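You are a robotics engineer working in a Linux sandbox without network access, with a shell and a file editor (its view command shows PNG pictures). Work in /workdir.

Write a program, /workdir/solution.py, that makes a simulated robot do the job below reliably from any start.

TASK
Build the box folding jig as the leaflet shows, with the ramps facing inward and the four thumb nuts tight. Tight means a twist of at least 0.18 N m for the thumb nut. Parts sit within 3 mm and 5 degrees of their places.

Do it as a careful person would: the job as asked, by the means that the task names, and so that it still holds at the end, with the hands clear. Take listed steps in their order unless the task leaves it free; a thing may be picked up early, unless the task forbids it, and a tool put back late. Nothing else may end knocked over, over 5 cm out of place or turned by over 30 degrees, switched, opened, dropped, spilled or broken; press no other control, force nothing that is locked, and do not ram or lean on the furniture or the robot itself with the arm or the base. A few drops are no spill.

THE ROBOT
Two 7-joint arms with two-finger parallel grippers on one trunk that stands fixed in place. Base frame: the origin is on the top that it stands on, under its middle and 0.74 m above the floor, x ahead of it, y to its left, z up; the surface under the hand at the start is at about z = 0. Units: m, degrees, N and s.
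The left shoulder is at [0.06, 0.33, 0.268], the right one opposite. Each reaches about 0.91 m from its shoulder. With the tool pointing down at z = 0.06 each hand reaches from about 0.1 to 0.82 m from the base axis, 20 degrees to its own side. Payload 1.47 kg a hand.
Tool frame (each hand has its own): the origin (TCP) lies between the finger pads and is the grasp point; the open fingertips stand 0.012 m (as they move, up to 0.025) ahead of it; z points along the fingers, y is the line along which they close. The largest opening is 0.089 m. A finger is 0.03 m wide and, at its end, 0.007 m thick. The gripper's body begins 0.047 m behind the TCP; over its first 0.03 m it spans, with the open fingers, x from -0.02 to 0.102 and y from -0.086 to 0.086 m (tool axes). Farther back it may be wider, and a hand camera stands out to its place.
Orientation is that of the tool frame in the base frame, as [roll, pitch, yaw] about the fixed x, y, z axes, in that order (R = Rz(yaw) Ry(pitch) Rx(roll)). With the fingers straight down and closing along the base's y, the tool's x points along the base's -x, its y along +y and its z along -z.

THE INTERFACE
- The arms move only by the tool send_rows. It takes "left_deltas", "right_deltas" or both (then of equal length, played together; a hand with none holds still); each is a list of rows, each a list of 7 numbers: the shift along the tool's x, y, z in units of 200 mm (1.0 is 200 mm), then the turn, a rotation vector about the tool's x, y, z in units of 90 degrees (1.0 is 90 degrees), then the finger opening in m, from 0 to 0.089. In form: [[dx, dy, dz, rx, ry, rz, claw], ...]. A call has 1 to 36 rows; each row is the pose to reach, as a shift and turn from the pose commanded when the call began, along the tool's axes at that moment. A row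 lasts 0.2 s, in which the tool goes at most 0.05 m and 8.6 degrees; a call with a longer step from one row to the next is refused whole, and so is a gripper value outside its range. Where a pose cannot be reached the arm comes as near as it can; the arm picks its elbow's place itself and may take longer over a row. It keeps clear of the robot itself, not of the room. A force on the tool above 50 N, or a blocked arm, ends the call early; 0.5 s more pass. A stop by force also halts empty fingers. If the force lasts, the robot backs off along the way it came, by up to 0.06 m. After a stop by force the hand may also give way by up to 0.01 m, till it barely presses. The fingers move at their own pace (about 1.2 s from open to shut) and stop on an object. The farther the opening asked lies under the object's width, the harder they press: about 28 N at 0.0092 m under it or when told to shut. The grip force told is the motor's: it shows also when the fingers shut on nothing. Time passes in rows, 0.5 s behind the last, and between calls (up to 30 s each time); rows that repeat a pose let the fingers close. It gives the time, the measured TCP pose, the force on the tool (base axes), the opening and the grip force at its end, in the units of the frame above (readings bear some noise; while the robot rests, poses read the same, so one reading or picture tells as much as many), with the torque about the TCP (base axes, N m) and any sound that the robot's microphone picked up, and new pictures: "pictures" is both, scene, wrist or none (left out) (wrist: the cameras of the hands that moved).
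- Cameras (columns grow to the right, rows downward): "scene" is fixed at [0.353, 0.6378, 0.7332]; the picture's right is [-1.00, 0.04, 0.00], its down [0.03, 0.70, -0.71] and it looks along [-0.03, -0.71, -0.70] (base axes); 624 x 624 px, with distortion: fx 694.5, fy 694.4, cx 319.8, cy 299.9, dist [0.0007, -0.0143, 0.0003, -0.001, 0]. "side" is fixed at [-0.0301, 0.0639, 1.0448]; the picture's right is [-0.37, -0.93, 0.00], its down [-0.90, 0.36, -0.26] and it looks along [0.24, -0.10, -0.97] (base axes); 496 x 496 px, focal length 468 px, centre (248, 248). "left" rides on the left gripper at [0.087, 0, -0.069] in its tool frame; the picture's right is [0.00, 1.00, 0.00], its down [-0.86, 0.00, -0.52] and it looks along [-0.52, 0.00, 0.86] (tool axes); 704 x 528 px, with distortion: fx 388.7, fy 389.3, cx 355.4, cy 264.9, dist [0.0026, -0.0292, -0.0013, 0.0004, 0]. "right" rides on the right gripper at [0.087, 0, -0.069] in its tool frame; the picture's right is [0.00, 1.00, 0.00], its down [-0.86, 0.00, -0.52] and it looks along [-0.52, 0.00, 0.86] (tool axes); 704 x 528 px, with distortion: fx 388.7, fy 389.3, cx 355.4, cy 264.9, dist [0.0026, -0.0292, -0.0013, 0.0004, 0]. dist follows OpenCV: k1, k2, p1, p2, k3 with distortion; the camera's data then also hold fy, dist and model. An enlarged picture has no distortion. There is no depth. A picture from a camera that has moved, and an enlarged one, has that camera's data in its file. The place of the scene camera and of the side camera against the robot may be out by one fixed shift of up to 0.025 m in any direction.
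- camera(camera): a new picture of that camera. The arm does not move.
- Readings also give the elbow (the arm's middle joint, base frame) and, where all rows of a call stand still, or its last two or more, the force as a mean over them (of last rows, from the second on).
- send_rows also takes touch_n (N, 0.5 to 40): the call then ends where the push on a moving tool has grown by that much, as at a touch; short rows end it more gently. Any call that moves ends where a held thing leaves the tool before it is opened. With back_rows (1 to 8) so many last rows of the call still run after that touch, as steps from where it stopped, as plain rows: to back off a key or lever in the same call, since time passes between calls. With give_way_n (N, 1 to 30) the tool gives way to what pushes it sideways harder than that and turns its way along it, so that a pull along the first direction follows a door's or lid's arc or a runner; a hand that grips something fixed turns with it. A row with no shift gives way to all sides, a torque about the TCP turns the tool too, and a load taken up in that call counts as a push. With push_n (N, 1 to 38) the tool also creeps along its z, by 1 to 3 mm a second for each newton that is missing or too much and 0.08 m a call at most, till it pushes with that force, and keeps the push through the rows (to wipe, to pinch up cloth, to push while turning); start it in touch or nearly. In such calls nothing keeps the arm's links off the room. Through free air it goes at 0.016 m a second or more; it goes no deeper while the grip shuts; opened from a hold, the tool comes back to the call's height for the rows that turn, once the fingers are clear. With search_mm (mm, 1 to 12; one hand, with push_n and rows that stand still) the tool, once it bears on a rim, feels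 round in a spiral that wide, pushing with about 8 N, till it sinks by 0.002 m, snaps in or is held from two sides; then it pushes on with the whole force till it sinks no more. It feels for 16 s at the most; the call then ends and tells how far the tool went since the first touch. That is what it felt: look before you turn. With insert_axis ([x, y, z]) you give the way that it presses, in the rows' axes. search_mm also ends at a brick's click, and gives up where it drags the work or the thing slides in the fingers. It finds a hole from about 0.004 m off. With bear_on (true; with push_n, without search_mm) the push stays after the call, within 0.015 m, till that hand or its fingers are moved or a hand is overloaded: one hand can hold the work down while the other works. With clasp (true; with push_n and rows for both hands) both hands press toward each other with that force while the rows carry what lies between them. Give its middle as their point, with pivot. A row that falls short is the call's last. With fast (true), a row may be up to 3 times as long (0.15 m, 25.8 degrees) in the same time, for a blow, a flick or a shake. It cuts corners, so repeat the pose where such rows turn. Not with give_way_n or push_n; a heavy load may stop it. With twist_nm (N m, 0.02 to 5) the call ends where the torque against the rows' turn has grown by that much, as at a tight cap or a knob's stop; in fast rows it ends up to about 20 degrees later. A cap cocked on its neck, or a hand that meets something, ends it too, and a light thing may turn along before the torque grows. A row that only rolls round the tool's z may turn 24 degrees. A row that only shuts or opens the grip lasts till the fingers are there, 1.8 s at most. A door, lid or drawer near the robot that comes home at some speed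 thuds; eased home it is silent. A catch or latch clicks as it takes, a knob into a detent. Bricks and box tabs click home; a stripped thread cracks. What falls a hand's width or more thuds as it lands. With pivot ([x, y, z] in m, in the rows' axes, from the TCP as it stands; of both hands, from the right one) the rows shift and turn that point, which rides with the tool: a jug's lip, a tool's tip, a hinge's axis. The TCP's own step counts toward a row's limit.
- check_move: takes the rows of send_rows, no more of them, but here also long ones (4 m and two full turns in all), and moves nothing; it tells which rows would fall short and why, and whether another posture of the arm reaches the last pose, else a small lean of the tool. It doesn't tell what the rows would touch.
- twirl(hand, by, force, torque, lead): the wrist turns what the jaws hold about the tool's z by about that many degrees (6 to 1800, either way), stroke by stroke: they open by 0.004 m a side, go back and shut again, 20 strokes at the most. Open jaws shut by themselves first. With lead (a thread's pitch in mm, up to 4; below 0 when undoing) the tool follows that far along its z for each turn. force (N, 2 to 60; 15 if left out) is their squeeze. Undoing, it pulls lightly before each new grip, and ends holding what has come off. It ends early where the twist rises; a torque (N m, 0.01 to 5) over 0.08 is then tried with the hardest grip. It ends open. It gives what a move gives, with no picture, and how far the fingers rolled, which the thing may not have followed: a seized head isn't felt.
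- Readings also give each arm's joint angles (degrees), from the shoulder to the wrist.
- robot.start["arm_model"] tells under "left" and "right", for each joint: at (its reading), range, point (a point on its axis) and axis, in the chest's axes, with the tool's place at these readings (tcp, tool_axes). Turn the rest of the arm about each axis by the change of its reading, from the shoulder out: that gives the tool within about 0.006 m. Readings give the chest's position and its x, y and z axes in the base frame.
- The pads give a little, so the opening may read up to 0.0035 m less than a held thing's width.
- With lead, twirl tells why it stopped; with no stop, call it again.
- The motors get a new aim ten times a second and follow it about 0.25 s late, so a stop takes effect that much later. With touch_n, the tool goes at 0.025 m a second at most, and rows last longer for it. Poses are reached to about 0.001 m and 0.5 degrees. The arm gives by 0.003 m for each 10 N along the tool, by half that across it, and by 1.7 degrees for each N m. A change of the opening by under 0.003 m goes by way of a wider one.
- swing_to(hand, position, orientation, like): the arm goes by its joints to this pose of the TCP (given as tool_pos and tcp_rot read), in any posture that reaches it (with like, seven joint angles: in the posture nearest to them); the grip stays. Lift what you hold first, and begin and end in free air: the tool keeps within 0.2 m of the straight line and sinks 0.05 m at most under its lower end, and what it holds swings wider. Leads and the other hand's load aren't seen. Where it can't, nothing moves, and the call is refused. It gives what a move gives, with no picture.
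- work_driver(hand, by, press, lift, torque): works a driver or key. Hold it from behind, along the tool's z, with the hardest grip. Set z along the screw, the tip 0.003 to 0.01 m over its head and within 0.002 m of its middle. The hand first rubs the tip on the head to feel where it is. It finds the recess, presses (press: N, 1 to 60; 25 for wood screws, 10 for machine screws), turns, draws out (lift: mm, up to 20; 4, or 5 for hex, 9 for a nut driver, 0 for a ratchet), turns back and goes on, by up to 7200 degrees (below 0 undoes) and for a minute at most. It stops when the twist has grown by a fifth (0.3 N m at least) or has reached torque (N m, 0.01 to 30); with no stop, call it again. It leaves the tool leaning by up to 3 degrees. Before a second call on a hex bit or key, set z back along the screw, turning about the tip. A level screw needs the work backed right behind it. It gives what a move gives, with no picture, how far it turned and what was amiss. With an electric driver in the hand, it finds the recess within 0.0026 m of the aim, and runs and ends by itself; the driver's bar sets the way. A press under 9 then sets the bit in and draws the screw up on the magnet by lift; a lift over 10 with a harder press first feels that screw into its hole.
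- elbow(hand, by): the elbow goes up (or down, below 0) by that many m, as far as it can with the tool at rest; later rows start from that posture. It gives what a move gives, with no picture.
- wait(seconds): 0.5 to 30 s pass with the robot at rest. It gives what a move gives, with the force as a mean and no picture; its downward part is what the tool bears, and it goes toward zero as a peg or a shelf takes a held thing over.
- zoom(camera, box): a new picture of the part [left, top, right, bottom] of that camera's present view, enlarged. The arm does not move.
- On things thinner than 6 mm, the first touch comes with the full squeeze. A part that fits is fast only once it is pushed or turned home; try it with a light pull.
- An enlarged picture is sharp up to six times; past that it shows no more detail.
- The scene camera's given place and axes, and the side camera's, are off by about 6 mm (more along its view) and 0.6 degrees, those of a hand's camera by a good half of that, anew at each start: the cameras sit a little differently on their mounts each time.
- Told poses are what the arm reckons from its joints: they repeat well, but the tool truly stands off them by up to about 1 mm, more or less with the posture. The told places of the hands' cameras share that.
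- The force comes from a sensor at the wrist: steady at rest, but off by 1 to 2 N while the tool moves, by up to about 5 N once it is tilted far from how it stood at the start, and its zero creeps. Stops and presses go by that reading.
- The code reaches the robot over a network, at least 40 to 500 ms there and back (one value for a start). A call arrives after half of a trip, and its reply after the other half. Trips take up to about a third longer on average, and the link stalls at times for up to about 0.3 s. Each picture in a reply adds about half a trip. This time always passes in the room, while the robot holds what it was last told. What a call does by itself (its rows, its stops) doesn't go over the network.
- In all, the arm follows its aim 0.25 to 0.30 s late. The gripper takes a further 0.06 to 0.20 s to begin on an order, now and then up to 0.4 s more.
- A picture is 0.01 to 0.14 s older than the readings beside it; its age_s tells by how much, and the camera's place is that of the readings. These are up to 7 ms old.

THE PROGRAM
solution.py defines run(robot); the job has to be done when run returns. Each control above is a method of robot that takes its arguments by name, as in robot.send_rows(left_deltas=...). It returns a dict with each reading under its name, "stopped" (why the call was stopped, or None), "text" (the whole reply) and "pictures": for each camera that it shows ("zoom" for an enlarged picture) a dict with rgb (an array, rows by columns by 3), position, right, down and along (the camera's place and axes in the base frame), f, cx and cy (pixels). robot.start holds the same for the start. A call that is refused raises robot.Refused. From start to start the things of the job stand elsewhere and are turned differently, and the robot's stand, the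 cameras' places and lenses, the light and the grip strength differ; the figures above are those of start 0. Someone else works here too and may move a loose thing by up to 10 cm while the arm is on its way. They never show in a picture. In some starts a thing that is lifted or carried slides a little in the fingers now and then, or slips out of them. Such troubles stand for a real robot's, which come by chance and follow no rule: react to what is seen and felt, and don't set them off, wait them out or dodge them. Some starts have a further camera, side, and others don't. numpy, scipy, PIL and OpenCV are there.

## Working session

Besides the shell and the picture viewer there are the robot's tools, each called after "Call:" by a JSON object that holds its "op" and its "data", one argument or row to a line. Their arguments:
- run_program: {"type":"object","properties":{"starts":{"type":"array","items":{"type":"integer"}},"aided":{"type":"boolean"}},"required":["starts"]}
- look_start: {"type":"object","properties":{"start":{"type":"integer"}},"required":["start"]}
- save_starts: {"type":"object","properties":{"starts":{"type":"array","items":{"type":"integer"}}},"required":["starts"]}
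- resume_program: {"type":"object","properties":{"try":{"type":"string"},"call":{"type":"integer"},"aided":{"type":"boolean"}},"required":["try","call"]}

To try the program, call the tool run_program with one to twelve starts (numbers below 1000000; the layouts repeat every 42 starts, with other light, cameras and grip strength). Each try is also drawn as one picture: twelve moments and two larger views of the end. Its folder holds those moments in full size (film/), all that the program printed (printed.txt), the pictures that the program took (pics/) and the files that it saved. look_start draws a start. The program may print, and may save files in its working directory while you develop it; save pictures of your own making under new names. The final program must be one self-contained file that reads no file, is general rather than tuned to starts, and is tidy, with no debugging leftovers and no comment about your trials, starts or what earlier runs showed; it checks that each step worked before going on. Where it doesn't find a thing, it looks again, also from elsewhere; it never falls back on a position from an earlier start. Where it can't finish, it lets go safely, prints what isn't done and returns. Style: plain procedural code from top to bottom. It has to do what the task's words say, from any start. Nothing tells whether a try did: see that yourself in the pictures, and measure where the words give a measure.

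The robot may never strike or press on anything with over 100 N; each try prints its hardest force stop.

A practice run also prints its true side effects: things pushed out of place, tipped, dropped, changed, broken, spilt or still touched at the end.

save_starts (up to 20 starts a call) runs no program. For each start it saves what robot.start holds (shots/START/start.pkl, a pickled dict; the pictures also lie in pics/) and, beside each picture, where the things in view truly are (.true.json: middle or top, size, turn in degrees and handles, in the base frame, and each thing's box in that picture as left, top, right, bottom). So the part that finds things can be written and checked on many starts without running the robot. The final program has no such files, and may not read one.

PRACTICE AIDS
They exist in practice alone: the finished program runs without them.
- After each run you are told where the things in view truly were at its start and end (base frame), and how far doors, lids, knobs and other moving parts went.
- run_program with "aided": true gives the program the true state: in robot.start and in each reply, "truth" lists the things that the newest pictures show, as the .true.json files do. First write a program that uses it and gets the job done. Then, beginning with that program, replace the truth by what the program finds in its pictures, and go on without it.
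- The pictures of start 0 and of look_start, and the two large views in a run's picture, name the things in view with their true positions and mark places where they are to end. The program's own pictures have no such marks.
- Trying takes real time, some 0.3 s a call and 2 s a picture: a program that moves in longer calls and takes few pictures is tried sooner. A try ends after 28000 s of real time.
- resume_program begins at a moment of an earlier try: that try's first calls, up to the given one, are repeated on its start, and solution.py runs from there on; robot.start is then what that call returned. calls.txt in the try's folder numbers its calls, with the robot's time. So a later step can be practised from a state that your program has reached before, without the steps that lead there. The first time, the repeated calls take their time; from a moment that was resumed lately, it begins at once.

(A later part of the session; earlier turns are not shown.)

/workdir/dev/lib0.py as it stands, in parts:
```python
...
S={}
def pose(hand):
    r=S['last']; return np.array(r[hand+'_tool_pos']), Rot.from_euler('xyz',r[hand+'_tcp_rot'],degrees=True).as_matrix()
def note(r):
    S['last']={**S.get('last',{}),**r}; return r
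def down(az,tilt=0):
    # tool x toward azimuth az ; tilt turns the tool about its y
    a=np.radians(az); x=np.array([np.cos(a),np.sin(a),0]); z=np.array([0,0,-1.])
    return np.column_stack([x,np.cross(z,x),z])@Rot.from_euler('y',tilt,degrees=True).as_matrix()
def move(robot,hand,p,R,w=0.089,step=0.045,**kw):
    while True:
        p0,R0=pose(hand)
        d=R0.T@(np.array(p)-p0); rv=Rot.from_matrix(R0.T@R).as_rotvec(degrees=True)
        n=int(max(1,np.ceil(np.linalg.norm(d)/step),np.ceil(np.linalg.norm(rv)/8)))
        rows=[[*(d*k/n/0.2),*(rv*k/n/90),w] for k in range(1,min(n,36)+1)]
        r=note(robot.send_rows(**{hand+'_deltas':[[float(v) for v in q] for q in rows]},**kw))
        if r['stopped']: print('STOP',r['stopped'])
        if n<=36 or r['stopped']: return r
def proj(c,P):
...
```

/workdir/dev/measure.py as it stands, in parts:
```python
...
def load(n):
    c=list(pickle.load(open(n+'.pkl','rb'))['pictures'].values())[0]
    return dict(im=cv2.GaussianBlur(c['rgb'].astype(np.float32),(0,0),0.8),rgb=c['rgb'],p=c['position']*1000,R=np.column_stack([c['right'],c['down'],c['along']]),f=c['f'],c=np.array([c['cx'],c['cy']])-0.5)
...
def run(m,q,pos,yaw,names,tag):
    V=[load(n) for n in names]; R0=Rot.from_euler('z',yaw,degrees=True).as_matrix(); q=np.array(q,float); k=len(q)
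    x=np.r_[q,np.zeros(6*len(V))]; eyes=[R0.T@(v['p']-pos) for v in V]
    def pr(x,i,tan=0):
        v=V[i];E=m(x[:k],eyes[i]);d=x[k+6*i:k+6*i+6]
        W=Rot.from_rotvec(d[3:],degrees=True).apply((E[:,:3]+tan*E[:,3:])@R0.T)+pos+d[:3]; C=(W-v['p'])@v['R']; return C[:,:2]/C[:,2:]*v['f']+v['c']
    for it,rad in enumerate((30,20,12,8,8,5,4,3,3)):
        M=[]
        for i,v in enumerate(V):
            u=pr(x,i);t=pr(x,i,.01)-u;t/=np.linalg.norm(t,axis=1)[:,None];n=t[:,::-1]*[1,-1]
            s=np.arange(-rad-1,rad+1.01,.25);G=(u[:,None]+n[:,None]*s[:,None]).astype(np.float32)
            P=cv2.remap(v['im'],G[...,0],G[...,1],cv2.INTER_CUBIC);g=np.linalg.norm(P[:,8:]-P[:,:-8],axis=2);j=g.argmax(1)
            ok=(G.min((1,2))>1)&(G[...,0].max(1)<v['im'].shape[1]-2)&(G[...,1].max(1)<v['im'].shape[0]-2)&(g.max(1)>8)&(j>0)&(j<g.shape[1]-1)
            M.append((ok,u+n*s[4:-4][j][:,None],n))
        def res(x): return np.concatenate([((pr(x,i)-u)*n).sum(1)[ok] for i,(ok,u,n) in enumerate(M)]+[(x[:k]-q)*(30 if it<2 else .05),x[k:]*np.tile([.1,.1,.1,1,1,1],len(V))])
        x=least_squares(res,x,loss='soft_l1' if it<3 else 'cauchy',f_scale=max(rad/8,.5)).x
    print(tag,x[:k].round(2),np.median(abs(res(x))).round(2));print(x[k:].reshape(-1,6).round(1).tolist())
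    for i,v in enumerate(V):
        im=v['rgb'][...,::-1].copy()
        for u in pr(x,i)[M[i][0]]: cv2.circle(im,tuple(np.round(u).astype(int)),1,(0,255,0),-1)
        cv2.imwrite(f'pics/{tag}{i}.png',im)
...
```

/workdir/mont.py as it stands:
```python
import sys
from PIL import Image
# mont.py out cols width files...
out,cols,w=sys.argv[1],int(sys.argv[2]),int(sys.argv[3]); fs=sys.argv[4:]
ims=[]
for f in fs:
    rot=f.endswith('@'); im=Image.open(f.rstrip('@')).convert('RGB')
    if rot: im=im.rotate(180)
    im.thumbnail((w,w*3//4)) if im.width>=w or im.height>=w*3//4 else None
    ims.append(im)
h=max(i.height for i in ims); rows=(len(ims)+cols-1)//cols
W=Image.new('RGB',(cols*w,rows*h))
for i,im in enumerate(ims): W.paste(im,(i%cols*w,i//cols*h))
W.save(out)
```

View /workdir/pics/m.png

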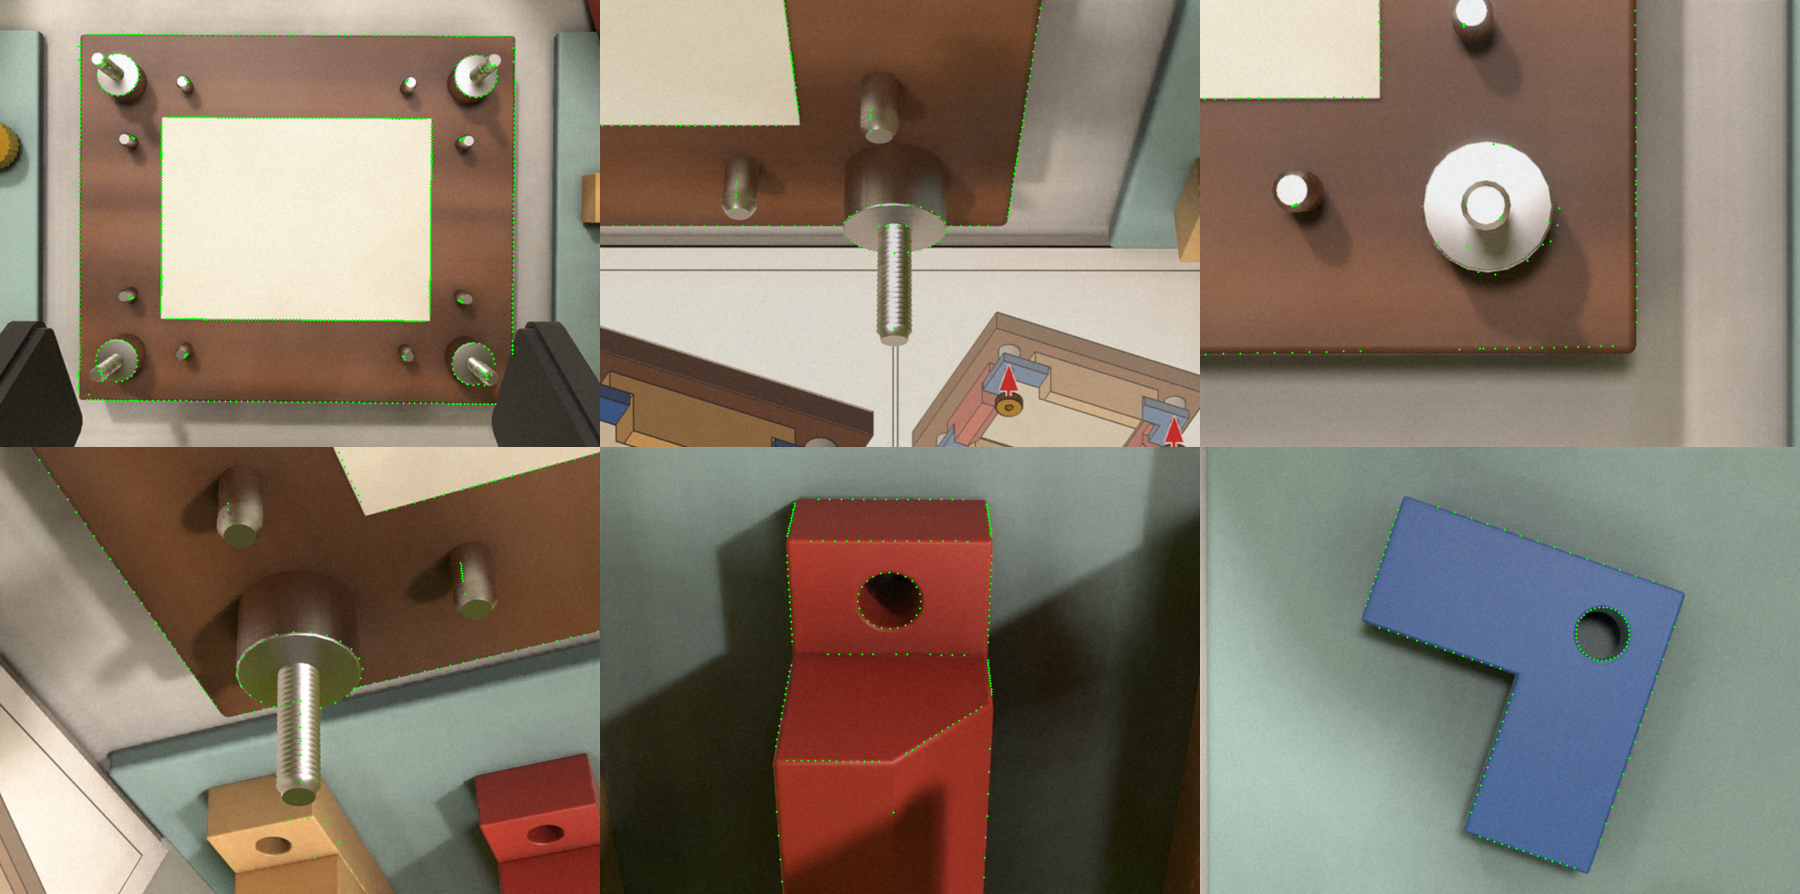

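```bash
cd /workdir; sed -i 's/^run(fence.*//; s/^run(clamp.*//; s/run(base,\[.*\],np.array(\[348,30,20\])/run(base,[80,60,.3,65,80,100,45,12,2.8,102,82,16,12,47,2.8,4,4],np.array([348,30,25])/; s/p=c\[.position.\]\*1000,/p=c["position"]*1000+8.6*c["along"]+2.7*c["down"]+2*c["right"],/; s/(30 if it<2 else .05)/(100 if it<4 else .05)/; s/(30,20,12,8,8,5,4,3,3)/(20,12,8,5,5,5,4,4,3,3,2)/' dev/measure.py; python3 dev/measure.py; python3 mont.py pics/m.png 2 704 pics/B{0,3,4,5}.png
```

```text
B [ 80.14  60.19   2.1   65.18  78.05  97.98  45.14  14.84   2.82 101.16
  81.12  16.96  11.91  45.24   3.     2.19   3.93] 0.2
[[0.2, -0.7, 2.1, 0.2, 0.1, -0.1], [-0.5, -1.0, 2.4, 0.2, 0.1, 0.1], [-0.2, -1.4, 2.6, 0.2, -0.1, 0.1], [-1.3, -0.8, 2.1, 0.1, -0.3, 0.1], [-0.3, -1.7, 1.4, 2.6, 4.5, 0.3], [-0.6, -1.7, 3.1, 0.1, 0.3, 0.2]]
nut [14.2360578  14.35034502 14.64779692 14.9226253  15.00820368] 14.634577179789831 [(2, np.float64(0.01)), (22, np.float64(0.0)), (23, np.float64(0.01)), (24, np.float64(0.37)), (25, np.float64(0.01)), (26, np.float64(0.0)), (48, np.float64(0.0))] [8.2172971  8.23206365] 0.08538388234571548 0.08130289918928447
```

View /workdir/pics/m.png

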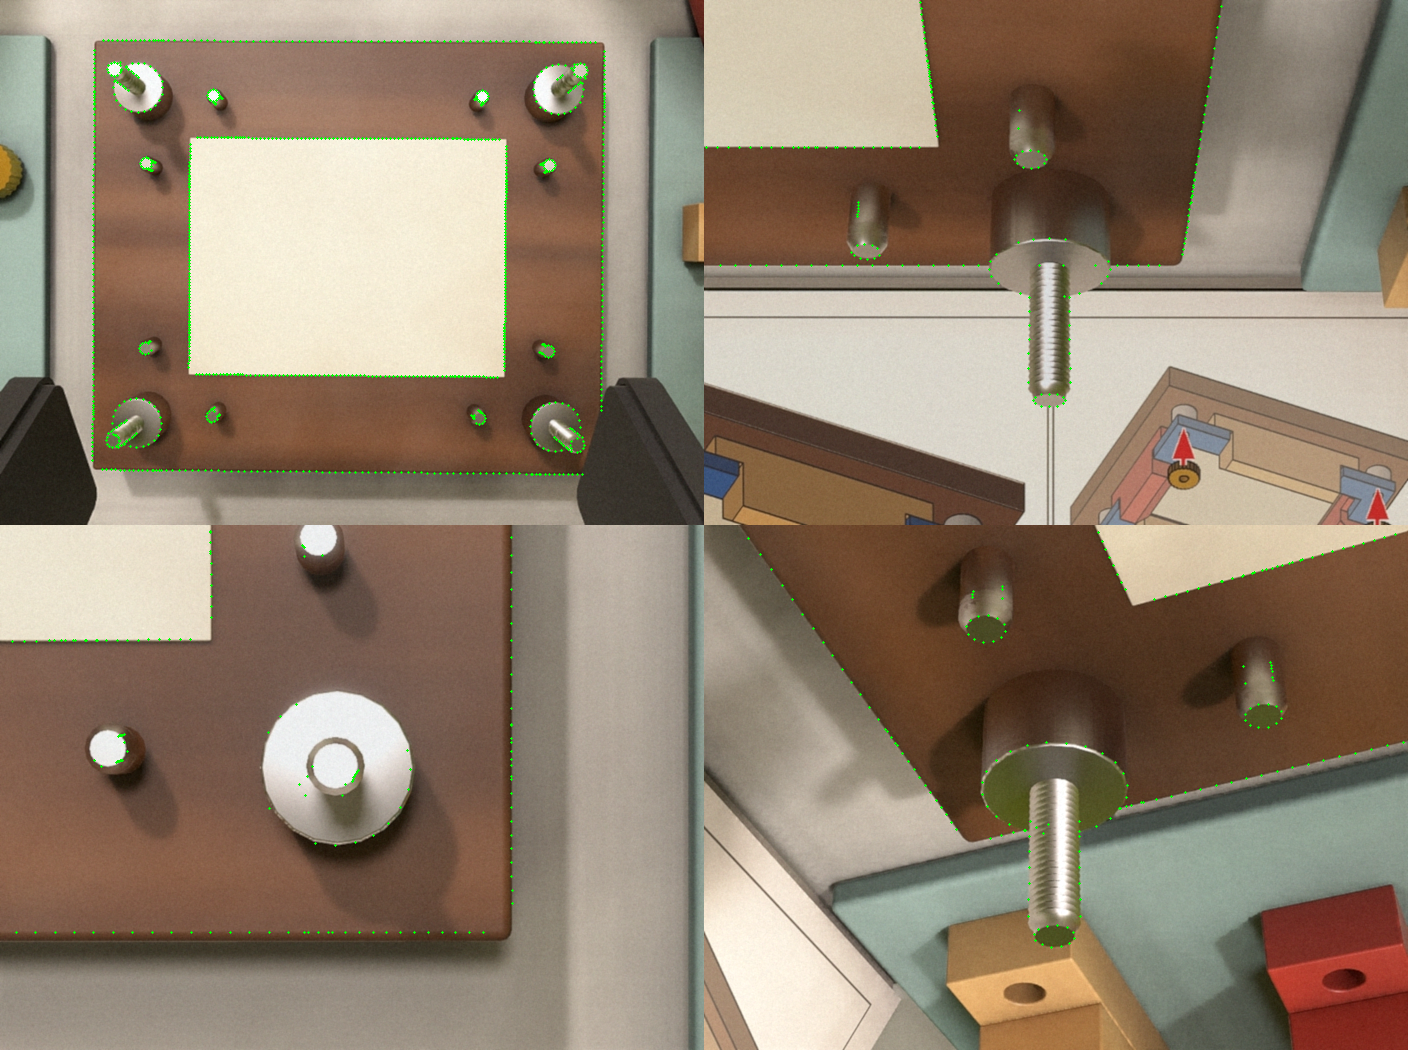

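```bash
cd /workdir; cat >> dev/lib0.py <<'E'
def say(tag,r,hand):
    known=('time','left_','right_','chest','left j','right j')
    extra=[l for l in r['text'].split('\n') if not l.startswith(known)]
    print(tag,r.get('time'),np.round(np.array(r[hand+'_tool_pos'])*1000,1),r[hand+'_tcp_rot'],'F',r[hand+'_ft_force'],'T',r[hand+'_ft_torque'],'w',r[hand+'_width'],r[hand+'_gripper_force'],extra or '')
def tru(robot,name,near):
    r=robot.camera(camera='scene')
    for t in r['truth']:
        if t['name'] in name and np.linalg.norm(np.array(t['centre'][:2])-near)<0.03 or t['name']=='jig base': print('    ',t['name'],t['centre'],t['yaw'],t['tilt'])
def grip(robot,hand,w):
    return note(robot.send_rows(**{hand+'_deltas':[[0,0,0,0,0,0,w]]*2}))
def pick(robot,hand,p,az,w0,w1):
    move(robot,hand,[p[0],p[1],0.16],down(az),w0); move(robot,hand,[p[0],p[1],p[2]+0.02],down(az),w0,step=0.03)
    say('down',move(robot,hand,p,down(az),w0,step=0.005,touch_n=6),hand)
    say('grip',grip(robot,hand,w1),hand)
    say('lift',move(robot,hand,[p[0],p[1],0.16],down(az),w1,step=0.03),hand)
def put(robot,hand,p,az,w,over):
    move(robot,hand,[p[0],p[1],0.16],down(az),w)
    say('over',move(robot,hand,[p[0],p[1],p[2]+over],down(az),w,step=0.02),hand)
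    say('over',move(robot,hand,[p[0],p[1],p[2]+over],down(az),w,step=0.02),hand)
    robot.camera(camera=hand)
    say('in',move(robot,hand,[p[0],p[1],p[2]-0.003],down(az),w,step=0.0015,touch_n=4),hand)
def up(robot,hand,w):
    say('open',grip(robot,hand,w),hand); p,R=pose(hand); move(robot,hand,[p[0],p[1],0.16],R,w)
E
cat dev/lib0.py > solution.py; cat >> solution.py <<'E'
import time
def run(robot):
    note(robot.start); h='left'
    pick(robot,h,[0.334,0.285,0.008+0.040],270,0.055,0)
    put(robot,h,[0.426,0.03,0.028+0.040],270,0,0.022); up(robot,h,0.045); tru(robot,'long fence',[0.426,0.03])
    pick(robot,h,[0.402,0.285,0.008+0.036],270,0.055,0)
    put(robot,h,[0.348+0.0015,-0.068,0.028+0.036],180,0,0.022); up(robot,h,0.045); tru(robot,'short fence',[0.348,-0.068])
    move(robot,h,[0.35,0.3,0.25],down(180))
    for d in (0.0003,0.0003,0.0003,-0.0003,-0.0003,-0.0003,0.001,-0.001,0,0):
        say('small %s'%d,note(robot.send_rows(left_deltas=[[d/0.2,d/0.2,0,0,0,0,0.089]])),h)
    h='right'
    a=np.radians(71+45); c=np.array([0.327,-0.259])+0.0137*np.array([np.cos(a),np.sin(a)])
    move(robot,h,[0.35,-0.26,0.2],down(100))
    pick(robot,h,[c[0],c[1],0.008+0.0245],71+45-90,0.062,0)
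    c=np.array([0.429,-0.071])-0.0075*np.array([1,-1])/2**.5
    put(robot,h,[c[0],c[1],0.044+0.0245],-135,0,0.036); up(robot,h,0.055); tru(robot,'corner clamp',[0.414,-0.056]); robot.camera(camera=h)
    move(robot,h,[0.4,-0.2,0.16],down(0))
    pick(robot,h,[0.413,-0.295,0.008+0.027],90,0.05,0)
    put(robot,h,[0.429,-0.071,0.066+0.027],90,0,0.014)
    robot.camera(camera=h); tru(robot,'thumb nut corner clamp',[0.42,-0.06])
    print(S['last']['right_joint angles'])
    for by in (-360,):
        t=time.time(); say('twirl',note(robot.twirl(hand=h,by=-by,lead=1.25,torque=0.25)),h); print(time.time()-t,S['last']['right_joint angles']); tru(robot,'thumb nut corner clamp',[0.42,-0.06]); robot.camera(camera=h)
E
```

```text
(no output)
```

Call:
{"op": "run_program", "data": {
  "starts": [32],
  "aided": true
}}

```text
start 32: the program did not end by itself; ended at 19404 s after 17978 calls; force stops 0; side effects: jig short0 is still touched; picture: runs/007_start32/film.png
truly, at the start (base frame, m): jig base middle [0.348, 0.03, 0.036], turned -90.0 degrees; long fence middle [0.47, 0.285, 0.034], turned -90.0 degrees; short fence middle [0.402, 0.285, 0.03], turned -90.0 degrees; long fence middle [0.334, 0.285, 0.034], turned -90.0 degrees; short fence middle [0.223, 0.233, 0.03], turned -168.0 degrees; corner clamp middle [0.488, -0.378, 0.006], turned 51.0 degrees; corner clamp middle [0.149, -0.002, 0.006], turned -113.0 degrees; corner clamp middle [0.165, -0.243, 0.006], turned 74.0 degrees; corner clamp middle [0.327, -0.259, 0.014], turned 71.0 degrees; thumb nut middle [0.303, -0.16, 0.015], turned 33.0 degrees; thumb nut middle [0.257, -0.261, 0.015], turned 97.0 degrees; thumb nut middle [0.413, -0.295, 0.015], turned -88.0 degrees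; thumb nut middle [0.118, -0.1, 0.007], turned 133.0 degrees; clamp board middle [0.368, -0.225, 0.004], turned -90.0 degrees; fence board middle [0.368, 0.285, 0.004], turned -90.0 degrees; jig leaflet middle [0.608, 0.03, 0.133], turned -90.0 degrees
truly, at the end (base frame, m): jig base middle [0.348, 0.03, 0.036], turned -90.0 degrees; long fence middle [0.47, 0.285, 0.034], turned -90.0 degrees; short fence middle [0.355, -0.028, 0.143], turned -170.0 degrees; long fence middle [0.426, 0.03, 0.054], turned -90.0 degrees; short fence middle [0.223, 0.233, 0.03], turned -168.0 degrees; corner clamp middle [0.488, -0.378, 0.006], turned 51.0 degrees; corner clamp middle [0.149, -0.002, 0.006], turned -113.0 degrees; corner clamp middle [0.165, -0.243, 0.006], turned 74.0 degrees; corner clamp middle [0.327, -0.259, 0.014], turned 71.0 degrees; thumb nut middle [0.303, -0.16, 0.015], turned 33.0 degrees; thumb nut middle [0.257, -0.261, 0.015], turned 97.0 degrees; thumb nut middle [0.413, -0.295, 0.015], turned -88.0 degrees; thumb nut middle [0.118, -0.1, 0.007], turned 133.0 degrees; clamp board middle [0.368, -0.225, 0.004], turned -90.0 degrees; jig leaflet middle [0.608, 0.03, 0.133], turned -90.0 degrees; fence board middle [0.368, 0.285, 0.004], turned -90.0 degrees
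down 6.2 [334.6 284.9  47.9] [180.0, 0.4, -90.1] F [-0.1, 0.4, 0.1] T [-0.05, -0.01, -0.01] w 0.0547 0.0 
grip 8.1 [334.7 285.   48. ] [-179.9, 0.4, -90.1] F [-0.2, 0.9, 0.8] T [0.03, -0.04, 0.0] w 0.03 28.2 
lift 9.6 [333.7 285.3 160.2] [179.9, -0.1, -90.1] F [0.1, 0.2, -1.1] T [-0.01, 0.02, -0.01] w 0.03 28.2 
over 13.3 [426.   30.   90.7] [-179.8, 0.0, -89.9] F [-0.4, 0.5, -0.8] T [-0.07, -0.05, 0.0] w 0.03 28.1 
over 14.2 [425.9  30.4  89.9] [179.7, 0.1, -89.9] F [-0.2, 0.5, -0.8] T [-0.06, -0.03, -0.01] w 0.03 28.3 
STOP stopped in row 17 (left hand): the force on the tool changed by as much as was asked; the commanded pose now lies on the row's line, as far along as the tool got
in 18.5 [426.2  30.   68.9] [-179.9, -0.3, -89.9] F [-0.2, 0.9, -0.5] T [-0.05, -0.05, 0.02] w 0.03 27.7 ["stopped in row 17 (left hand): the force on the tool changed by as much as was asked; the commanded pose now lies on the row's line, as far along as the tool got"]
open 19.9 [426.2  29.9  68.9] [-179.9, -0.3, -89.9] F [0.0, 0.4, -0.1] T [-0.05, 0.01, 0.01] w 0.0452 0.1 
     jig base [0.348, 0.03, 0.036] -90.0 0
     long fence [0.426, 0.03, 0.054] -90.0 0
down 26.7 [402.1 285.3  43.8] [180.0, 0.2, -90.1] F [-0.2, 0.5, 0.4] T [-0.07, -0.04, -0.02] w 0.0553 0.1 
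grip 28.5 [401.9 284.9  43.7] [180.0, -0.2, -90.0] F [-0.3, 0.3, 0.6] T [-0.07, -0.06, -0.02] w 0.03 28.3 
lift 30.0 [401.3 285.2 160.1] [-179.9, -0.1, -90.0] F [0.0, 0.1, -0.2] T [-0.01, 0.0, 0.0] w 0.03 28.0 
over 33.8 [355.3 -28.4 157.8] [179.8, 0.1, -169.6] F [-0.4, 0.2, -0.5] T [-0.02, -0.06, 0.0] w 0.03 27.4 ['left hand out of reach, approached as far as the arm can: row 1 (row 1: the arm would meet the other arm; short by 0.016 m and 2.0 degrees)']
over 34.6 [355.2 -28.3 157.6] [179.8, 0.1, -169.6] F [-0.2, 0.4, -0.7] T [-0.05, -0.03, -0.01] w 0.03 27.8 ['left hand out of reach, approached as far as the arm can: row 1 (row 1: the arm would meet the other arm; short by 0.016 m and 2.0 degrees)']
```

```bash
cd /workdir; cat $(ls -d runs/*|tail -1)/printed.txt | head -42; ls $(ls -d runs/*|tail -1)/pics/*.png
```

```text
down 6.2 [334.6 284.9  47.9] [180.0, 0.4, -90.1] F [-0.1, 0.4, 0.1] T [-0.05, -0.01, -0.01] w 0.0547 0.0 
grip 8.1 [334.7 285.   48. ] [-179.9, 0.4, -90.1] F [-0.2, 0.9, 0.8] T [0.03, -0.04, 0.0] w 0.03 28.2 
lift 9.6 [333.7 285.3 160.2] [179.9, -0.1, -90.1] F [0.1, 0.2, -1.1] T [-0.01, 0.02, -0.01] w 0.03 28.2 
over 13.3 [426.   30.   90.7] [-179.8, 0.0, -89.9] F [-0.4, 0.5, -0.8] T [-0.07, -0.05, 0.0] w 0.03 28.1 
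over 14.2 [425.9  30.4  89.9] [179.7, 0.1, -89.9] F [-0.2, 0.5, -0.8] T [-0.06, -0.03, -0.01] w 0.03 28.3 
STOP stopped in row 17 (left hand): the force on the tool changed by as much as was asked; the commanded pose now lies on the row's line, as far along as the tool got
in 18.5 [426.2  30.   68.9] [-179.9, -0.3, -89.9] F [-0.2, 0.9, -0.5] T [-0.05, -0.05, 0.02] w 0.03 27.7 ["stopped in row 17 (left hand): the force on the tool changed by as much as was asked; the commanded pose now lies on the row's line, as far along as the tool got"]
open 19.9 [426.2  29.9  68.9] [-179.9, -0.3, -89.9] F [0.0, 0.4, -0.1] T [-0.05, 0.01, 0.01] w 0.0452 0.1 
     jig base [0.348, 0.03, 0.036] -90.0 0
     long fence [0.426, 0.03, 0.054] -90.0 0
down 26.7 [402.1 285.3  43.8] [180.0, 0.2, -90.1] F [-0.2, 0.5, 0.4] T [-0.07, -0.04, -0.02] w 0.0553 0.1 
grip 28.5 [401.9 284.9  43.7] [180.0, -0.2, -90.0] F [-0.3, 0.3, 0.6] T [-0.07, -0.06, -0.02] w 0.03 28.3 
lift 30.0 [401.3 285.2 160.1] [-179.9, -0.1, -90.0] F [0.0, 0.1, -0.2] T [-0.01, 0.0, 0.0] w 0.03 28.0 
over 33.8 [355.3 -28.4 157.8] [179.8, 0.1, -169.6] F [-0.4, 0.2, -0.5] T [-0.02, -0.06, 0.0] w 0.03 27.4 ['left hand out of reach, approached as far as the arm can: row 1 (row 1: the arm would meet the other arm; short by 0.016 m and 2.0 degrees)']
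over 34.6 [355.2 -28.3 157.6] [179.8, 0.1, -169.6] F [-0.2, 0.4, -0.7] T [-0.05, -0.03, -0.01] w 0.03 27.8 ['left hand out of reach, approached as far as the arm can: row 1 (row 1: the arm would meet the other arm; short by 0.016 m and 2.0 degrees)']
runs/007_start32/pics/000_left.png
runs/007_start32/pics/000_right.png
runs/007_start32/pics/000_scene.png
runs/007_start32/pics/000_side.png
runs/007_start32/pics/011_left.png
runs/007_start32/pics/016_scene.png
runs/007_start32/pics/027_left.png
```

```bash
cd /workdir
python3 - <<'E'
s=open('dev/lib0.py').read()
s=s.replace("    while True:\n","    for _ in range(3):\n").replace("if n<=36 or r['stopped']: return r","if 'out of reach' in r['text']: print(r['text'][-200:]); say('REACH',r,hand)\n        if n<=36 or r['stopped']: return r\n    raise RuntimeError('move')")
s=s.replace("def note(r):\n","import time\nT0=time.time()\ndef note(r):\n    S['n']=S.get('n',0)+1\n    if S['n']>200 or time.time()-T0>900: raise RuntimeError('budget')\n")
open('dev/lib0.py','w').write(s)
b=open('solution.py').read().split('import time\ndef run')[1]
b=b.replace("h='left'\n","h='left'\n    r=note(robot.swing_to(hand='right',position=[0.069,-0.7302,0.3585],orientation=[180,0,180],like=[-86.5, -14.8, -2.0, 110.9, -0.5, 83.9, 91.7])); say('swing',r,'right'); print(r['right_joint angles'],time.time()-T0)\n",1)
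b=b.replace("    h='right'\n","    h='right'\n    r=note(robot.swing_to(hand='right',position=[0.35,-0.3,0.25],orientation=[180,0,100],like=[5, -25, 0, 135, 0, 70, -95])); say('swing',r,'right'); print(r['right_joint angles'],time.time()-T0)\n",1)
open('solution.py','w').write(s+'def run'+b)
E
grep -n "while" solution.py; python3 -c "
import pickle
print(pickle.load(open('shots/4/start.pkl','rb'))['right_tcp_rot'])"
```

```text
[180.0, 0.0, -180.0]
```

Call:
{"op": "run_program", "data": {
  "starts": [32],
  "aided": true
}}

```text
start 32: the program ran to its end; ended at 137 s after 70 calls; force stops 0; side effects: none; picture: runs/008_start32/film.png
truly, at the start (base frame, m): jig base middle [0.348, 0.03, 0.036], turned -90.0 degrees; long fence middle [0.47, 0.285, 0.034], turned -90.0 degrees; short fence middle [0.402, 0.285, 0.03], turned -90.0 degrees; long fence middle [0.334, 0.285, 0.034], turned -90.0 degrees; short fence middle [0.223, 0.233, 0.03], turned -168.0 degrees; corner clamp middle [0.488, -0.378, 0.006], turned 51.0 degrees; corner clamp middle [0.149, -0.002, 0.006], turned -113.0 degrees; corner clamp middle [0.165, -0.243, 0.006], turned 74.0 degrees; corner clamp middle [0.327, -0.259, 0.014], turned 71.0 degrees; thumb nut middle [0.303, -0.16, 0.015], turned 33.0 degrees; thumb nut middle [0.257, -0.261, 0.015], turned 97.0 degrees; thumb nut middle [0.413, -0.295, 0.015], turned -88.0 degrees; thumb nut middle [0.118, -0.1, 0.007], turned 133.0 degrees; clamp board middle [0.368, -0.225, 0.004], turned -90.0 degrees; fence board middle [0.368, 0.285, 0.004], turned -90.0 degrees; jig leaflet middle [0.608, 0.03, 0.133], turned -90.0 degrees
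truly, at the end (base frame, m): jig base middle [0.348, 0.03, 0.036], turned -90.0 degrees; long fence middle [0.47, 0.285, 0.034], turned -90.0 degrees; short fence middle [0.349, -0.068, 0.05], turned -180.0 degrees; long fence middle [0.426, 0.029, 0.054], turned -90.0 degrees; short fence middle [0.223, 0.233, 0.03], turned -168.0 degrees; corner clamp middle [0.488, -0.378, 0.006], turned 51.0 degrees; corner clamp middle [0.149, -0.002, 0.006], turned -113.0 degrees; corner clamp middle [0.165, -0.243, 0.006], turned 74.0 degrees; corner clamp middle [0.414, -0.057, 0.05], turned -90.0 degrees; thumb nut middle [0.303, -0.16, 0.015], turned 33.0 degrees; thumb nut middle [0.257, -0.261, 0.015], turned 97.0 degrees; thumb nut middle [0.429, -0.071, 0.069], turned -88.0 degrees; thumb nut middle [0.118, -0.1, 0.007], turned 133.0 degrees; clamp board middle [0.368, -0.225, 0.004], turned -90.0 degrees; jig leaflet middle [0.608, 0.03, 0.133], turned -90.0 degrees; fence board middle [0.368, 0.285, 0.004], turned -90.0 degrees
T [0.02, 0.07, 0.02] w 0.0485 26.6 
lift 76.9 [ 320.  -246.3  159.9] [179.9, 0.1, 26.0] F [0.7, 0.2, -0.7] T [-0.02, 0.1, 0.01] w 0.0485 26.7 
over 83.0 [423.4 -66.3 104.3] [179.9, 0.2, -135.1] F [0.2, 0.1, -0.7] T [-0.01, 0.05, 0.01] w 0.0485 26.7 
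over 83.9 [423.3 -65.7 105.5] [-179.9, -0.2, -134.5] F [0.6, -0.1, -0.5] T [0.01, 0.08, 0.01] w 0.0485 26.5 
STOP stopped in row 26 (right hand): the force on the tool changed by as much as was asked; the commanded pose now lies on the row's line, as far along as the tool got
in 90.0 [424.3 -64.9  69.7] [-180.0, -0.1, -135.1] F [0.3, 0.4, 0.3] T [0.05, 0.08, 0.01] w 0.0485 27.2 ["stopped in row 26 (right hand): the force on the tool changed by as much as was asked; the commanded pose now lies on the row's line, as far along as the tool got"]
open 91.3 [424.3 -64.9  69.6] [-180.0, -0.1, -135.1] F [0.5, 0.2, -0.4] T [-0.02, 0.07, 0.01] w 0.0543 0.1 
     jig base [0.348, 0.03, 0.036] -90.0 0
     corner clamp [0.414, -0.057, 0.05] -90.0 0
down 103.3 [ 413.6 -295.6   35. ] [-180.0, 0.1, 90.1] F [0.5, -0.1, -0.4] T [0.03, 0.07, 0.01] w 0.0496 0.0 
grip 105.4 [ 413.4 -295.5   35.1] [-180.0, 0.1, 90.1] F [0.4, -0.1, -0.1] T [0.01, 0.07, 0.01] w 0.03 28.1 
lift 107.1 [ 413.1 -294.7  160.2] [-180.0, 0.1, 90.1] F [0.5, -0.1, -1.0] T [0.03, 0.08, 0.01] w 0.03 28.5 
over 111.6 [429.8 -70.1 108.6] [-179.8, -0.1, 90.2] F [0.4, -0.1, -1.0] T [0.02, 0.05, 0.01] w 0.03 28.2 
over 112.5 [428.4 -71.4 106.8] [-179.8, -0.1, 90.2] F [0.5, -0.2, -0.9] T [0.03, 0.08, 0.01] w 0.03 27.6 
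STOP stopped in row 12 (right hand): the force on the tool changed by as much as was asked; the commanded pose now lies on the row's line, as far along as the tool got
in 115.9 [429.  -71.4  90.6] [179.9, 0.0, 89.6] F [1.7, 0.4, -3.2] T [-0.01, 0.11, -0.01] w 0.03 28.0 ["stopped in row 12 (right hand): the force on the tool changed by as much as was asked; the commanded pose now lies on the row's line, as far along as the tool got"]
     jig base [0.348, 0.03, 0.036] -90.0 0
     corner clamp [0.414, -0.057, 0.05] -90.0 0
     thumb nut [0.429, -0.071, 0.071] -88.0 0
[-0.3, 10.4, 35.6, 131.5, -9.5, 40.4, -47.6]
twirl 136.1 [429.  -71.7  89. ] [179.9, -0.3, -90.1] F [0.4, -0.2, -0.6] T [0.03, 0.06, 0.01] w 0.0452 0.0 ['fingers rolled: 360.0', 'strokes: 3']
14.621707201004028 [21.2, 9.1, 13.9, 131.3, -3.6, 40.2, 127.8]
     jig base [0.348, 0.03, 0.036] -90.0 0
     corner clamp [0.414, -0.057, 0.05] -90.0 0
     thumb nut [0.429, -0.071, 0.069] -88.0 0
```

```bash
cd /workdir; cat $(ls -d runs/*|tail -1)/printed.txt | grep -v ^STOP | cut -c1-170 | sed -n '1,2p;15,45p'; ls $(ls -d runs/*|tail -1)/pics/*.png
```

```text
swing 5.4 [  68.6 -730.4  358.7] [180.0, 0.2, -179.9] F [0.3, -0.1, 0.1] T [0.02, 0.04, 0.01] w 0.0887 0.1 
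[-82.8, -14.8, -5.1, 110.8, -1.2, 84.0, 92.2] 2.650329113006592
over 41.2 [349.8 -67.8  86. ] [-179.8, -0.1, -179.8] F [-0.3, 0.4, -0.8] T [-0.05, -0.05, 0.0] w 0.03 27.7 
over 42.1 [349.3 -67.5  86.4] [179.6, -0.1, -179.9] F [0.2, 0.2, -0.6] T [-0.02, 0.03, 0.01] w 0.03 28.0 
in 46.3 [349.4 -67.8  64.8] [-179.8, -0.1, -179.9] F [-1.0, 0.6, 0.6] T [-0.1, -0.11, 0.01] w 0.03 28.0 ["stopped in row 17 (left hand): the force on the tool changed by 
open 47.8 [349.4 -67.9  64.8] [-179.8, -0.1, -179.9] F [-0.6, 0.5, 0.5] T [-0.07, -0.1, 0.01] w 0.0452 0.0 
     jig base [0.348, 0.03, 0.036] -90.0 0
     short fence [0.349, -0.068, 0.05] -180.0 0
small 0.0003 54.2 [351.4 300.5 250.1] [-180.0, 0.0, -179.9] F [0.5, 0.3, 0.1] T [-0.04, 0.06, -0.01] w 0.0883 0.1 
small 0.0003 55.1 [351.5 300.4 250.1] [-180.0, 0.0, -179.9] F [0.5, 0.3, 0.0] T [-0.05, 0.06, 0.0] w 0.0883 0.1 
small 0.0003 55.9 [350.4 301.3 250. ] [-180.0, 0.0, -179.9] F [0.1, 0.1, 0.0] T [-0.01, 0.0, 0.0] w 0.0883 0.1 
small -0.0003 56.8 [350.4 301.3 250.1] [-180.0, 0.0, -179.9] F [0.1, -0.1, 0.0] T [0.03, 0.0, 0.0] w 0.0883 0.0 
small -0.0003 57.7 [351.5 300.  250.1] [180.0, 0.0, 179.7] F [0.3, -0.2, 0.0] T [0.04, 0.04, 0.0] w 0.0883 0.0 
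small -0.0003 58.6 [351.4 300.1 250.1] [180.0, 0.0, 179.7] F [0.3, 0.0, 0.0] T [0.01, 0.03, 0.01] w 0.0883 0.0 
small 0.001 59.5 [350.5 301.3 249.8] [180.0, 0.0, 179.7] F [0.2, 0.0, -0.2] T [0.0, 0.01, 0.0] w 0.0883 0.1 
small -0.001 60.3 [351.6 300.1 249.8] [180.0, 0.0, 179.7] F [-0.1, 0.0, -0.1] T [-0.01, -0.03, 0.0] w 0.0883 0.1 
small 0 61.2 [351.5 300.2 249.7] [180.0, 0.0, 179.7] F [-0.1, -0.1, 0.0] T [0.02, -0.02, -0.01] w 0.0883 0.1 
small 0 62.1 [351.5 300.2 249.7] [180.0, 0.0, 179.7] F [-0.1, -0.1, -0.1] T [0.02, -0.03, 0.0] w 0.0883 0.0 
swing 66.6 [ 349.8 -299.8  250.5] [-180.0, 0.2, 100.2] F [0.3, 0.1, -0.5] T [-0.01, 0.04, 0.01] w 0.0887 0.1 
[6.2, -37.0, -0.1, 145.7, -0.3, 71.2, -94.0] 39.78886938095093
down 73.5 [ 321.3 -247.2   31.9] [179.8, 0.1, 26.1] F [0.4, -0.2, -0.7] T [0.03, 0.07, 0.01] w 0.0619 0.0 
grip 75.2 [ 321.2 -247.2   32. ] [179.8, 0.1, 26.0] F [0.3, 0.1, -0.2] T [0.02, 0.07, 0.02] w 0.0485 26.6 
lift 76.9 [ 320.  -246.3  159.9] [179.9, 0.1, 26.0] F [0.7, 0.2, -0.7] T [-0.02, 0.1, 0.01] w 0.0485 26.7 
over 83.0 [423.4 -66.3 104.3] [179.9, 0.2, -135.1] F [0.2, 0.1, -0.7] T [-0.01, 0.05, 0.01] w 0.0485 26.7 
over 83.9 [423.3 -65.7 105.5] [-179.9, -0.2, -134.5] F [0.6, -0.1, -0.5] T [0.01, 0.08, 0.01] w 0.0485 26.5 
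in 90.0 [424.3 -64.9  69.7] [-180.0, -0.1, -135.1] F [0.3, 0.4, 0.3] T [0.05, 0.08, 0.01] w 0.0485 27.2 ["stopped in row 26 (right hand): the force on the tool changed by
open 91.3 [424.3 -64.9  69.6] [-180.0, -0.1, -135.1] F [0.5, 0.2, -0.4] T [-0.02, 0.07, 0.01] w 0.0543 0.1 
     jig base [0.348, 0.03, 0.036] -90.0 0
     corner clamp [0.414, -0.057, 0.05] -90.0 0
down 103.3 [ 413.6 -295.6   35. ] [-180.0, 0.1, 90.1] F [0.5, -0.1, -0.4] T [0.03, 0.07, 0.01] w 0.0496 0.0 
grip 105.4 [ 413.4 -295.5   35.1] [-180.0, 0.1, 90.1] F [0.4, -0.1, -0.1] T [0.01, 0.07, 0.01] w 0.03 28.1 
lift 107.1 [ 413.1 -294.7  160.2] [-180.0, 0.1, 90.1] F [0.5, -0.1, -1.0] T [0.03, 0.08, 0.01] w 0.03 28.5 
over 111.6 [429.8 -70.1 108.6] [-179.8, -0.1, 90.2] F [0.4, -0.1, -1.0] T [0.02, 0.05, 0.01] w 0.03 28.2 
runs/008_start32/pics/000_left.png
runs/008_start32/pics/000_right.png
runs/008_start32/pics/000_scene.png
runs/008_start32/pics/000_side.png
runs/008_start32/pics/013_left.png
runs/008_start32/pics/018_scene.png
runs/008_start32/pics/029_left.png
runs/008_start32/pics/034_scene.png
runs/008_start32/pics/062_right.png
runs/008_start32/pics/067_scene.png
runs/008_start32/pics/068_right.png
runs/008_start32/pics/080_right.png
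runs/008_start32/pics/083_right.png
runs/008_start32/pics/084_scene.png
runs/008_start32/pics/087_scene.png
runs/008_start32/pics/088_right.png
```

```bash
cd /workdir; tail -22 runs/008_start32/calls.txt | tr '\n' ';'; cat dev/lib0.py > solution.py; cat >> solution.py <<'E'
def run(robot):
    note(robot.wait(seconds=0.5)); h='right'
    for by in (720,720,720,720):
        t=time.time(); r=note(robot.twirl(hand=h,by=by,lead=1.5,torque=0.25)); say('twirl',r,h); print(time.time()-t,S['last']['right_joint angles'],r['stopped'],list(r)[-5:]); tru(robot,'thumb nut corner clamp',[0.42,-0.06])
        if r['stopped'] or r['fingers rolled']<by-20: break
    robot.camera(camera=h)
    p,R=pose(h)
    say('back',note(robot.send_rows(right_deltas=[[0,0,0,0,0,-k*20/90,0.04] for k in range(1,4)])),h)
    say('grip',grip(robot,h,0),h)
    for k in range(8):
        r=note(robot.send_rows(right_deltas=[[0,0,0,0,0,1/90,0]]*3)); say('turn',r,h)
        if abs(r['right_ft_torque'][2])>0.3: break
    say('open',grip(robot,h,0.045),h); tru(robot,'thumb nut corner clamp',[0.42,-0.06])
    up(robot,h,0.045);robot.camera(camera=h)
E
```

```text
49 84.0 s camera;50 90.0 s send_rows;51 91.3 s send_rows;52 92.6 s send_rows;53 92.7 s camera;54 93.0 s camera;55 97.1 s send_rows;56 100.2 s send_rows;57 101.8 s send_rows;58 103.3 s send_rows;59 105.4 s send_rows;60 107.1 s send_rows;61 109.5 s send_rows;62 111.6 s send_rows;63 112.5 s send_rows;64 112.6 s camera;65 115.9 s send_rows;66 116.1 s camera;67 116.3 s camera;68 136.1 s twirl;69 136.2 s camera;70 136.5 s camera;
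```

Call:
{"op": "resume_program", "data": {
  "try": "runs/008_start32",
  "call": 68,
  "aided": true
}}

```text
start 32: the program ran to its end; ended at 287 s after 17 calls; force stops 0; side effects: none; picture: runs/009_start32/film.png
truly, at the start (base frame, m): jig base middle [0.348, 0.03, 0.036], turned -90.0 degrees; long fence middle [0.47, 0.285, 0.034], turned -90.0 degrees; short fence middle [0.402, 0.285, 0.03], turned -90.0 degrees; long fence middle [0.334, 0.285, 0.034], turned -90.0 degrees; short fence middle [0.223, 0.233, 0.03], turned -168.0 degrees; corner clamp middle [0.488, -0.378, 0.006], turned 51.0 degrees; corner clamp middle [0.149, -0.002, 0.006], turned -113.0 degrees; corner clamp middle [0.165, -0.243, 0.006], turned 74.0 degrees; corner clamp middle [0.327, -0.259, 0.014], turned 71.0 degrees; thumb nut middle [0.303, -0.16, 0.015], turned 33.0 degrees; thumb nut middle [0.257, -0.261, 0.015], turned 97.0 degrees; thumb nut middle [0.413, -0.295, 0.015], turned -88.0 degrees; thumb nut middle [0.118, -0.1, 0.007], turned 133.0 degrees; clamp board middle [0.368, -0.225, 0.004], turned -90.0 degrees; fence board middle [0.368, 0.285, 0.004], turned -90.0 degrees; jig leaflet middle [0.608, 0.03, 0.133], turned -90.0 degrees
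truly, at the end (base frame, m): jig base middle [0.348, 0.03, 0.036], turned -90.0 degrees; long fence middle [0.47, 0.285, 0.034], turned -90.0 degrees; short fence middle [0.349, -0.068, 0.05], turned -180.0 degrees; long fence middle [0.426, 0.029, 0.054], turned -90.0 degrees; short fence middle [0.223, 0.233, 0.03], turned -168.0 degrees; corner clamp middle [0.488, -0.378, 0.006], turned 51.0 degrees; corner clamp middle [0.149, -0.002, 0.006], turned -113.0 degrees; corner clamp middle [0.165, -0.243, 0.006], turned 74.0 degrees; corner clamp middle [0.414, -0.057, 0.05], turned -90.0 degrees; thumb nut middle [0.303, -0.16, 0.015], turned 33.0 degrees; thumb nut middle [0.257, -0.261, 0.015], turned 97.0 degrees; thumb nut middle [0.429, -0.071, 0.063], turned -105.0 degrees; thumb nut middle [0.118, -0.1, 0.007], turned 133.0 degrees; jig leaflet middle [0.608, 0.03, 0.133], turned -90.0 degrees; clamp board middle [0.368, -0.225, 0.004], turned -90.0 degrees; fence board middle [0.368, 0.285, 0.004], turned -90.0 degrees
twirl 189.1 [429.2 -70.8  85.6] [179.2, -0.8, -90.6] F [0.5, 0.0, -0.9] T [0.01, 0.09, 0.01] w 0.0448 0.2 ['fingers rolled: 720.0', 'strokes: 5']
37.588597774505615 [27.0, 9.9, 8.1, 130.5, -2.4, 40.9, 127.5] None ['chest axes', 'fingers rolled', 'strokes', 'truth', 'pictures']
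     jig base [0.348, 0.03, 0.036] -90.0 0
     corner clamp [0.414, -0.057, 0.05] -90.0 0
     thumb nut [0.429, -0.071, 0.067] -87.0 0
twirl 240.3 [429.3 -71.5  82.3] [179.0, -0.1, -90.8] F [0.7, -0.4, -0.7] T [0.06, 0.1, 0.01] w 0.0445 0.1 ['fingers rolled: 720.0', 'strokes: 5']
41.01714563369751 [29.0, 10.1, 5.8, 131.0, -0.7, 39.9, 126.1] None ['chest axes', 'fingers rolled', 'strokes', 'truth', 'pictures']
     jig base [0.348, 0.03, 0.036] -90.0 0
     corner clamp [0.414, -0.057, 0.05] -90.0 0
     thumb nut [0.429, -0.071, 0.064] -83.0 0
twirl 276.6 [428.9 -70.6  80.2] [179.6, 0.7, -59.7] F [0.7, -0.2, -0.9] T [0.04, 0.11, 0.02] w 0.0441 0.0 ['fingers rolled: 339.0', 'strokes: 4', 'stopped: the twist at the wrist rose to the torque asked for']
30.474920511245728 [26.8, 10.1, 8.1, 131.6, -1.1, 38.8, 95.4] the twist at the wrist rose to the torque asked for ['chest axes', 'fingers rolled', 'strokes', 'truth', 'pictures']
     jig base [0.348, 0.03, 0.036] -90.0 0
     corner clamp [0.414, -0.057, 0.05] -90.0 0
     thumb nut [0.429, -0.071, 0.063] -105.0 0
back 278.4 [428.  -70.2  80.2] [-179.7, 0.6, 0.5] F [0.2, -0.2, -1.0] T [0.04, 0.06, 0.01] w 0.0395 0.1 
grip 279.9 [428.4 -71.3  80.5] [-179.7, 0.7, 0.3] F [0.5, -2.7, -0.4] T [0.01, 0.06, -0.09] w 0.0289 27.9 
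turn 281.2 [428.4 -71.3  80.5] [-179.8, 0.7, 0.0] F [-0.1, -3.8, 0.0] T [0.14, 0.05, 0.22] w 0.0289 28.1 
turn 282.5 [428.4 -71.3  80.5] [-179.9, 0.6, -1.0] F [0.4, -3.6, -0.4] T [0.15, 0.09, 0.31] w 0.0289 27.7 
open 283.9 [428.5 -70.1  80.5] [-179.9, 0.6, -1.6] F [0.7, -0.3, -1.0] T [0.05, 0.11, 0.02] w 0.0452 0.0 
     jig base [0.348, 0.03, 0.036] -90.0 0
     corner clamp [0.414, -0.057, 0.05] -90.0 0
     thumb nut [0.429, -0.071, 0.063] -105.0 0
open 285.3 [428.5 -70.1  80.5] [-179.9, 0.6, -1.6] F [0.8, -0.4, -0.9] T [0.06, 0.12, 0.01] w 0.0452 0.0
```

```bash
cd /workdir; p=runs/008_start32/pics; python3 mont.py pics/m.png 3 620 $p/013_left.png $p/029_left.png $p/062_right.png $p/080_right.png $p/083_right.png $p/088_right.png
```

```text
(no output)
```

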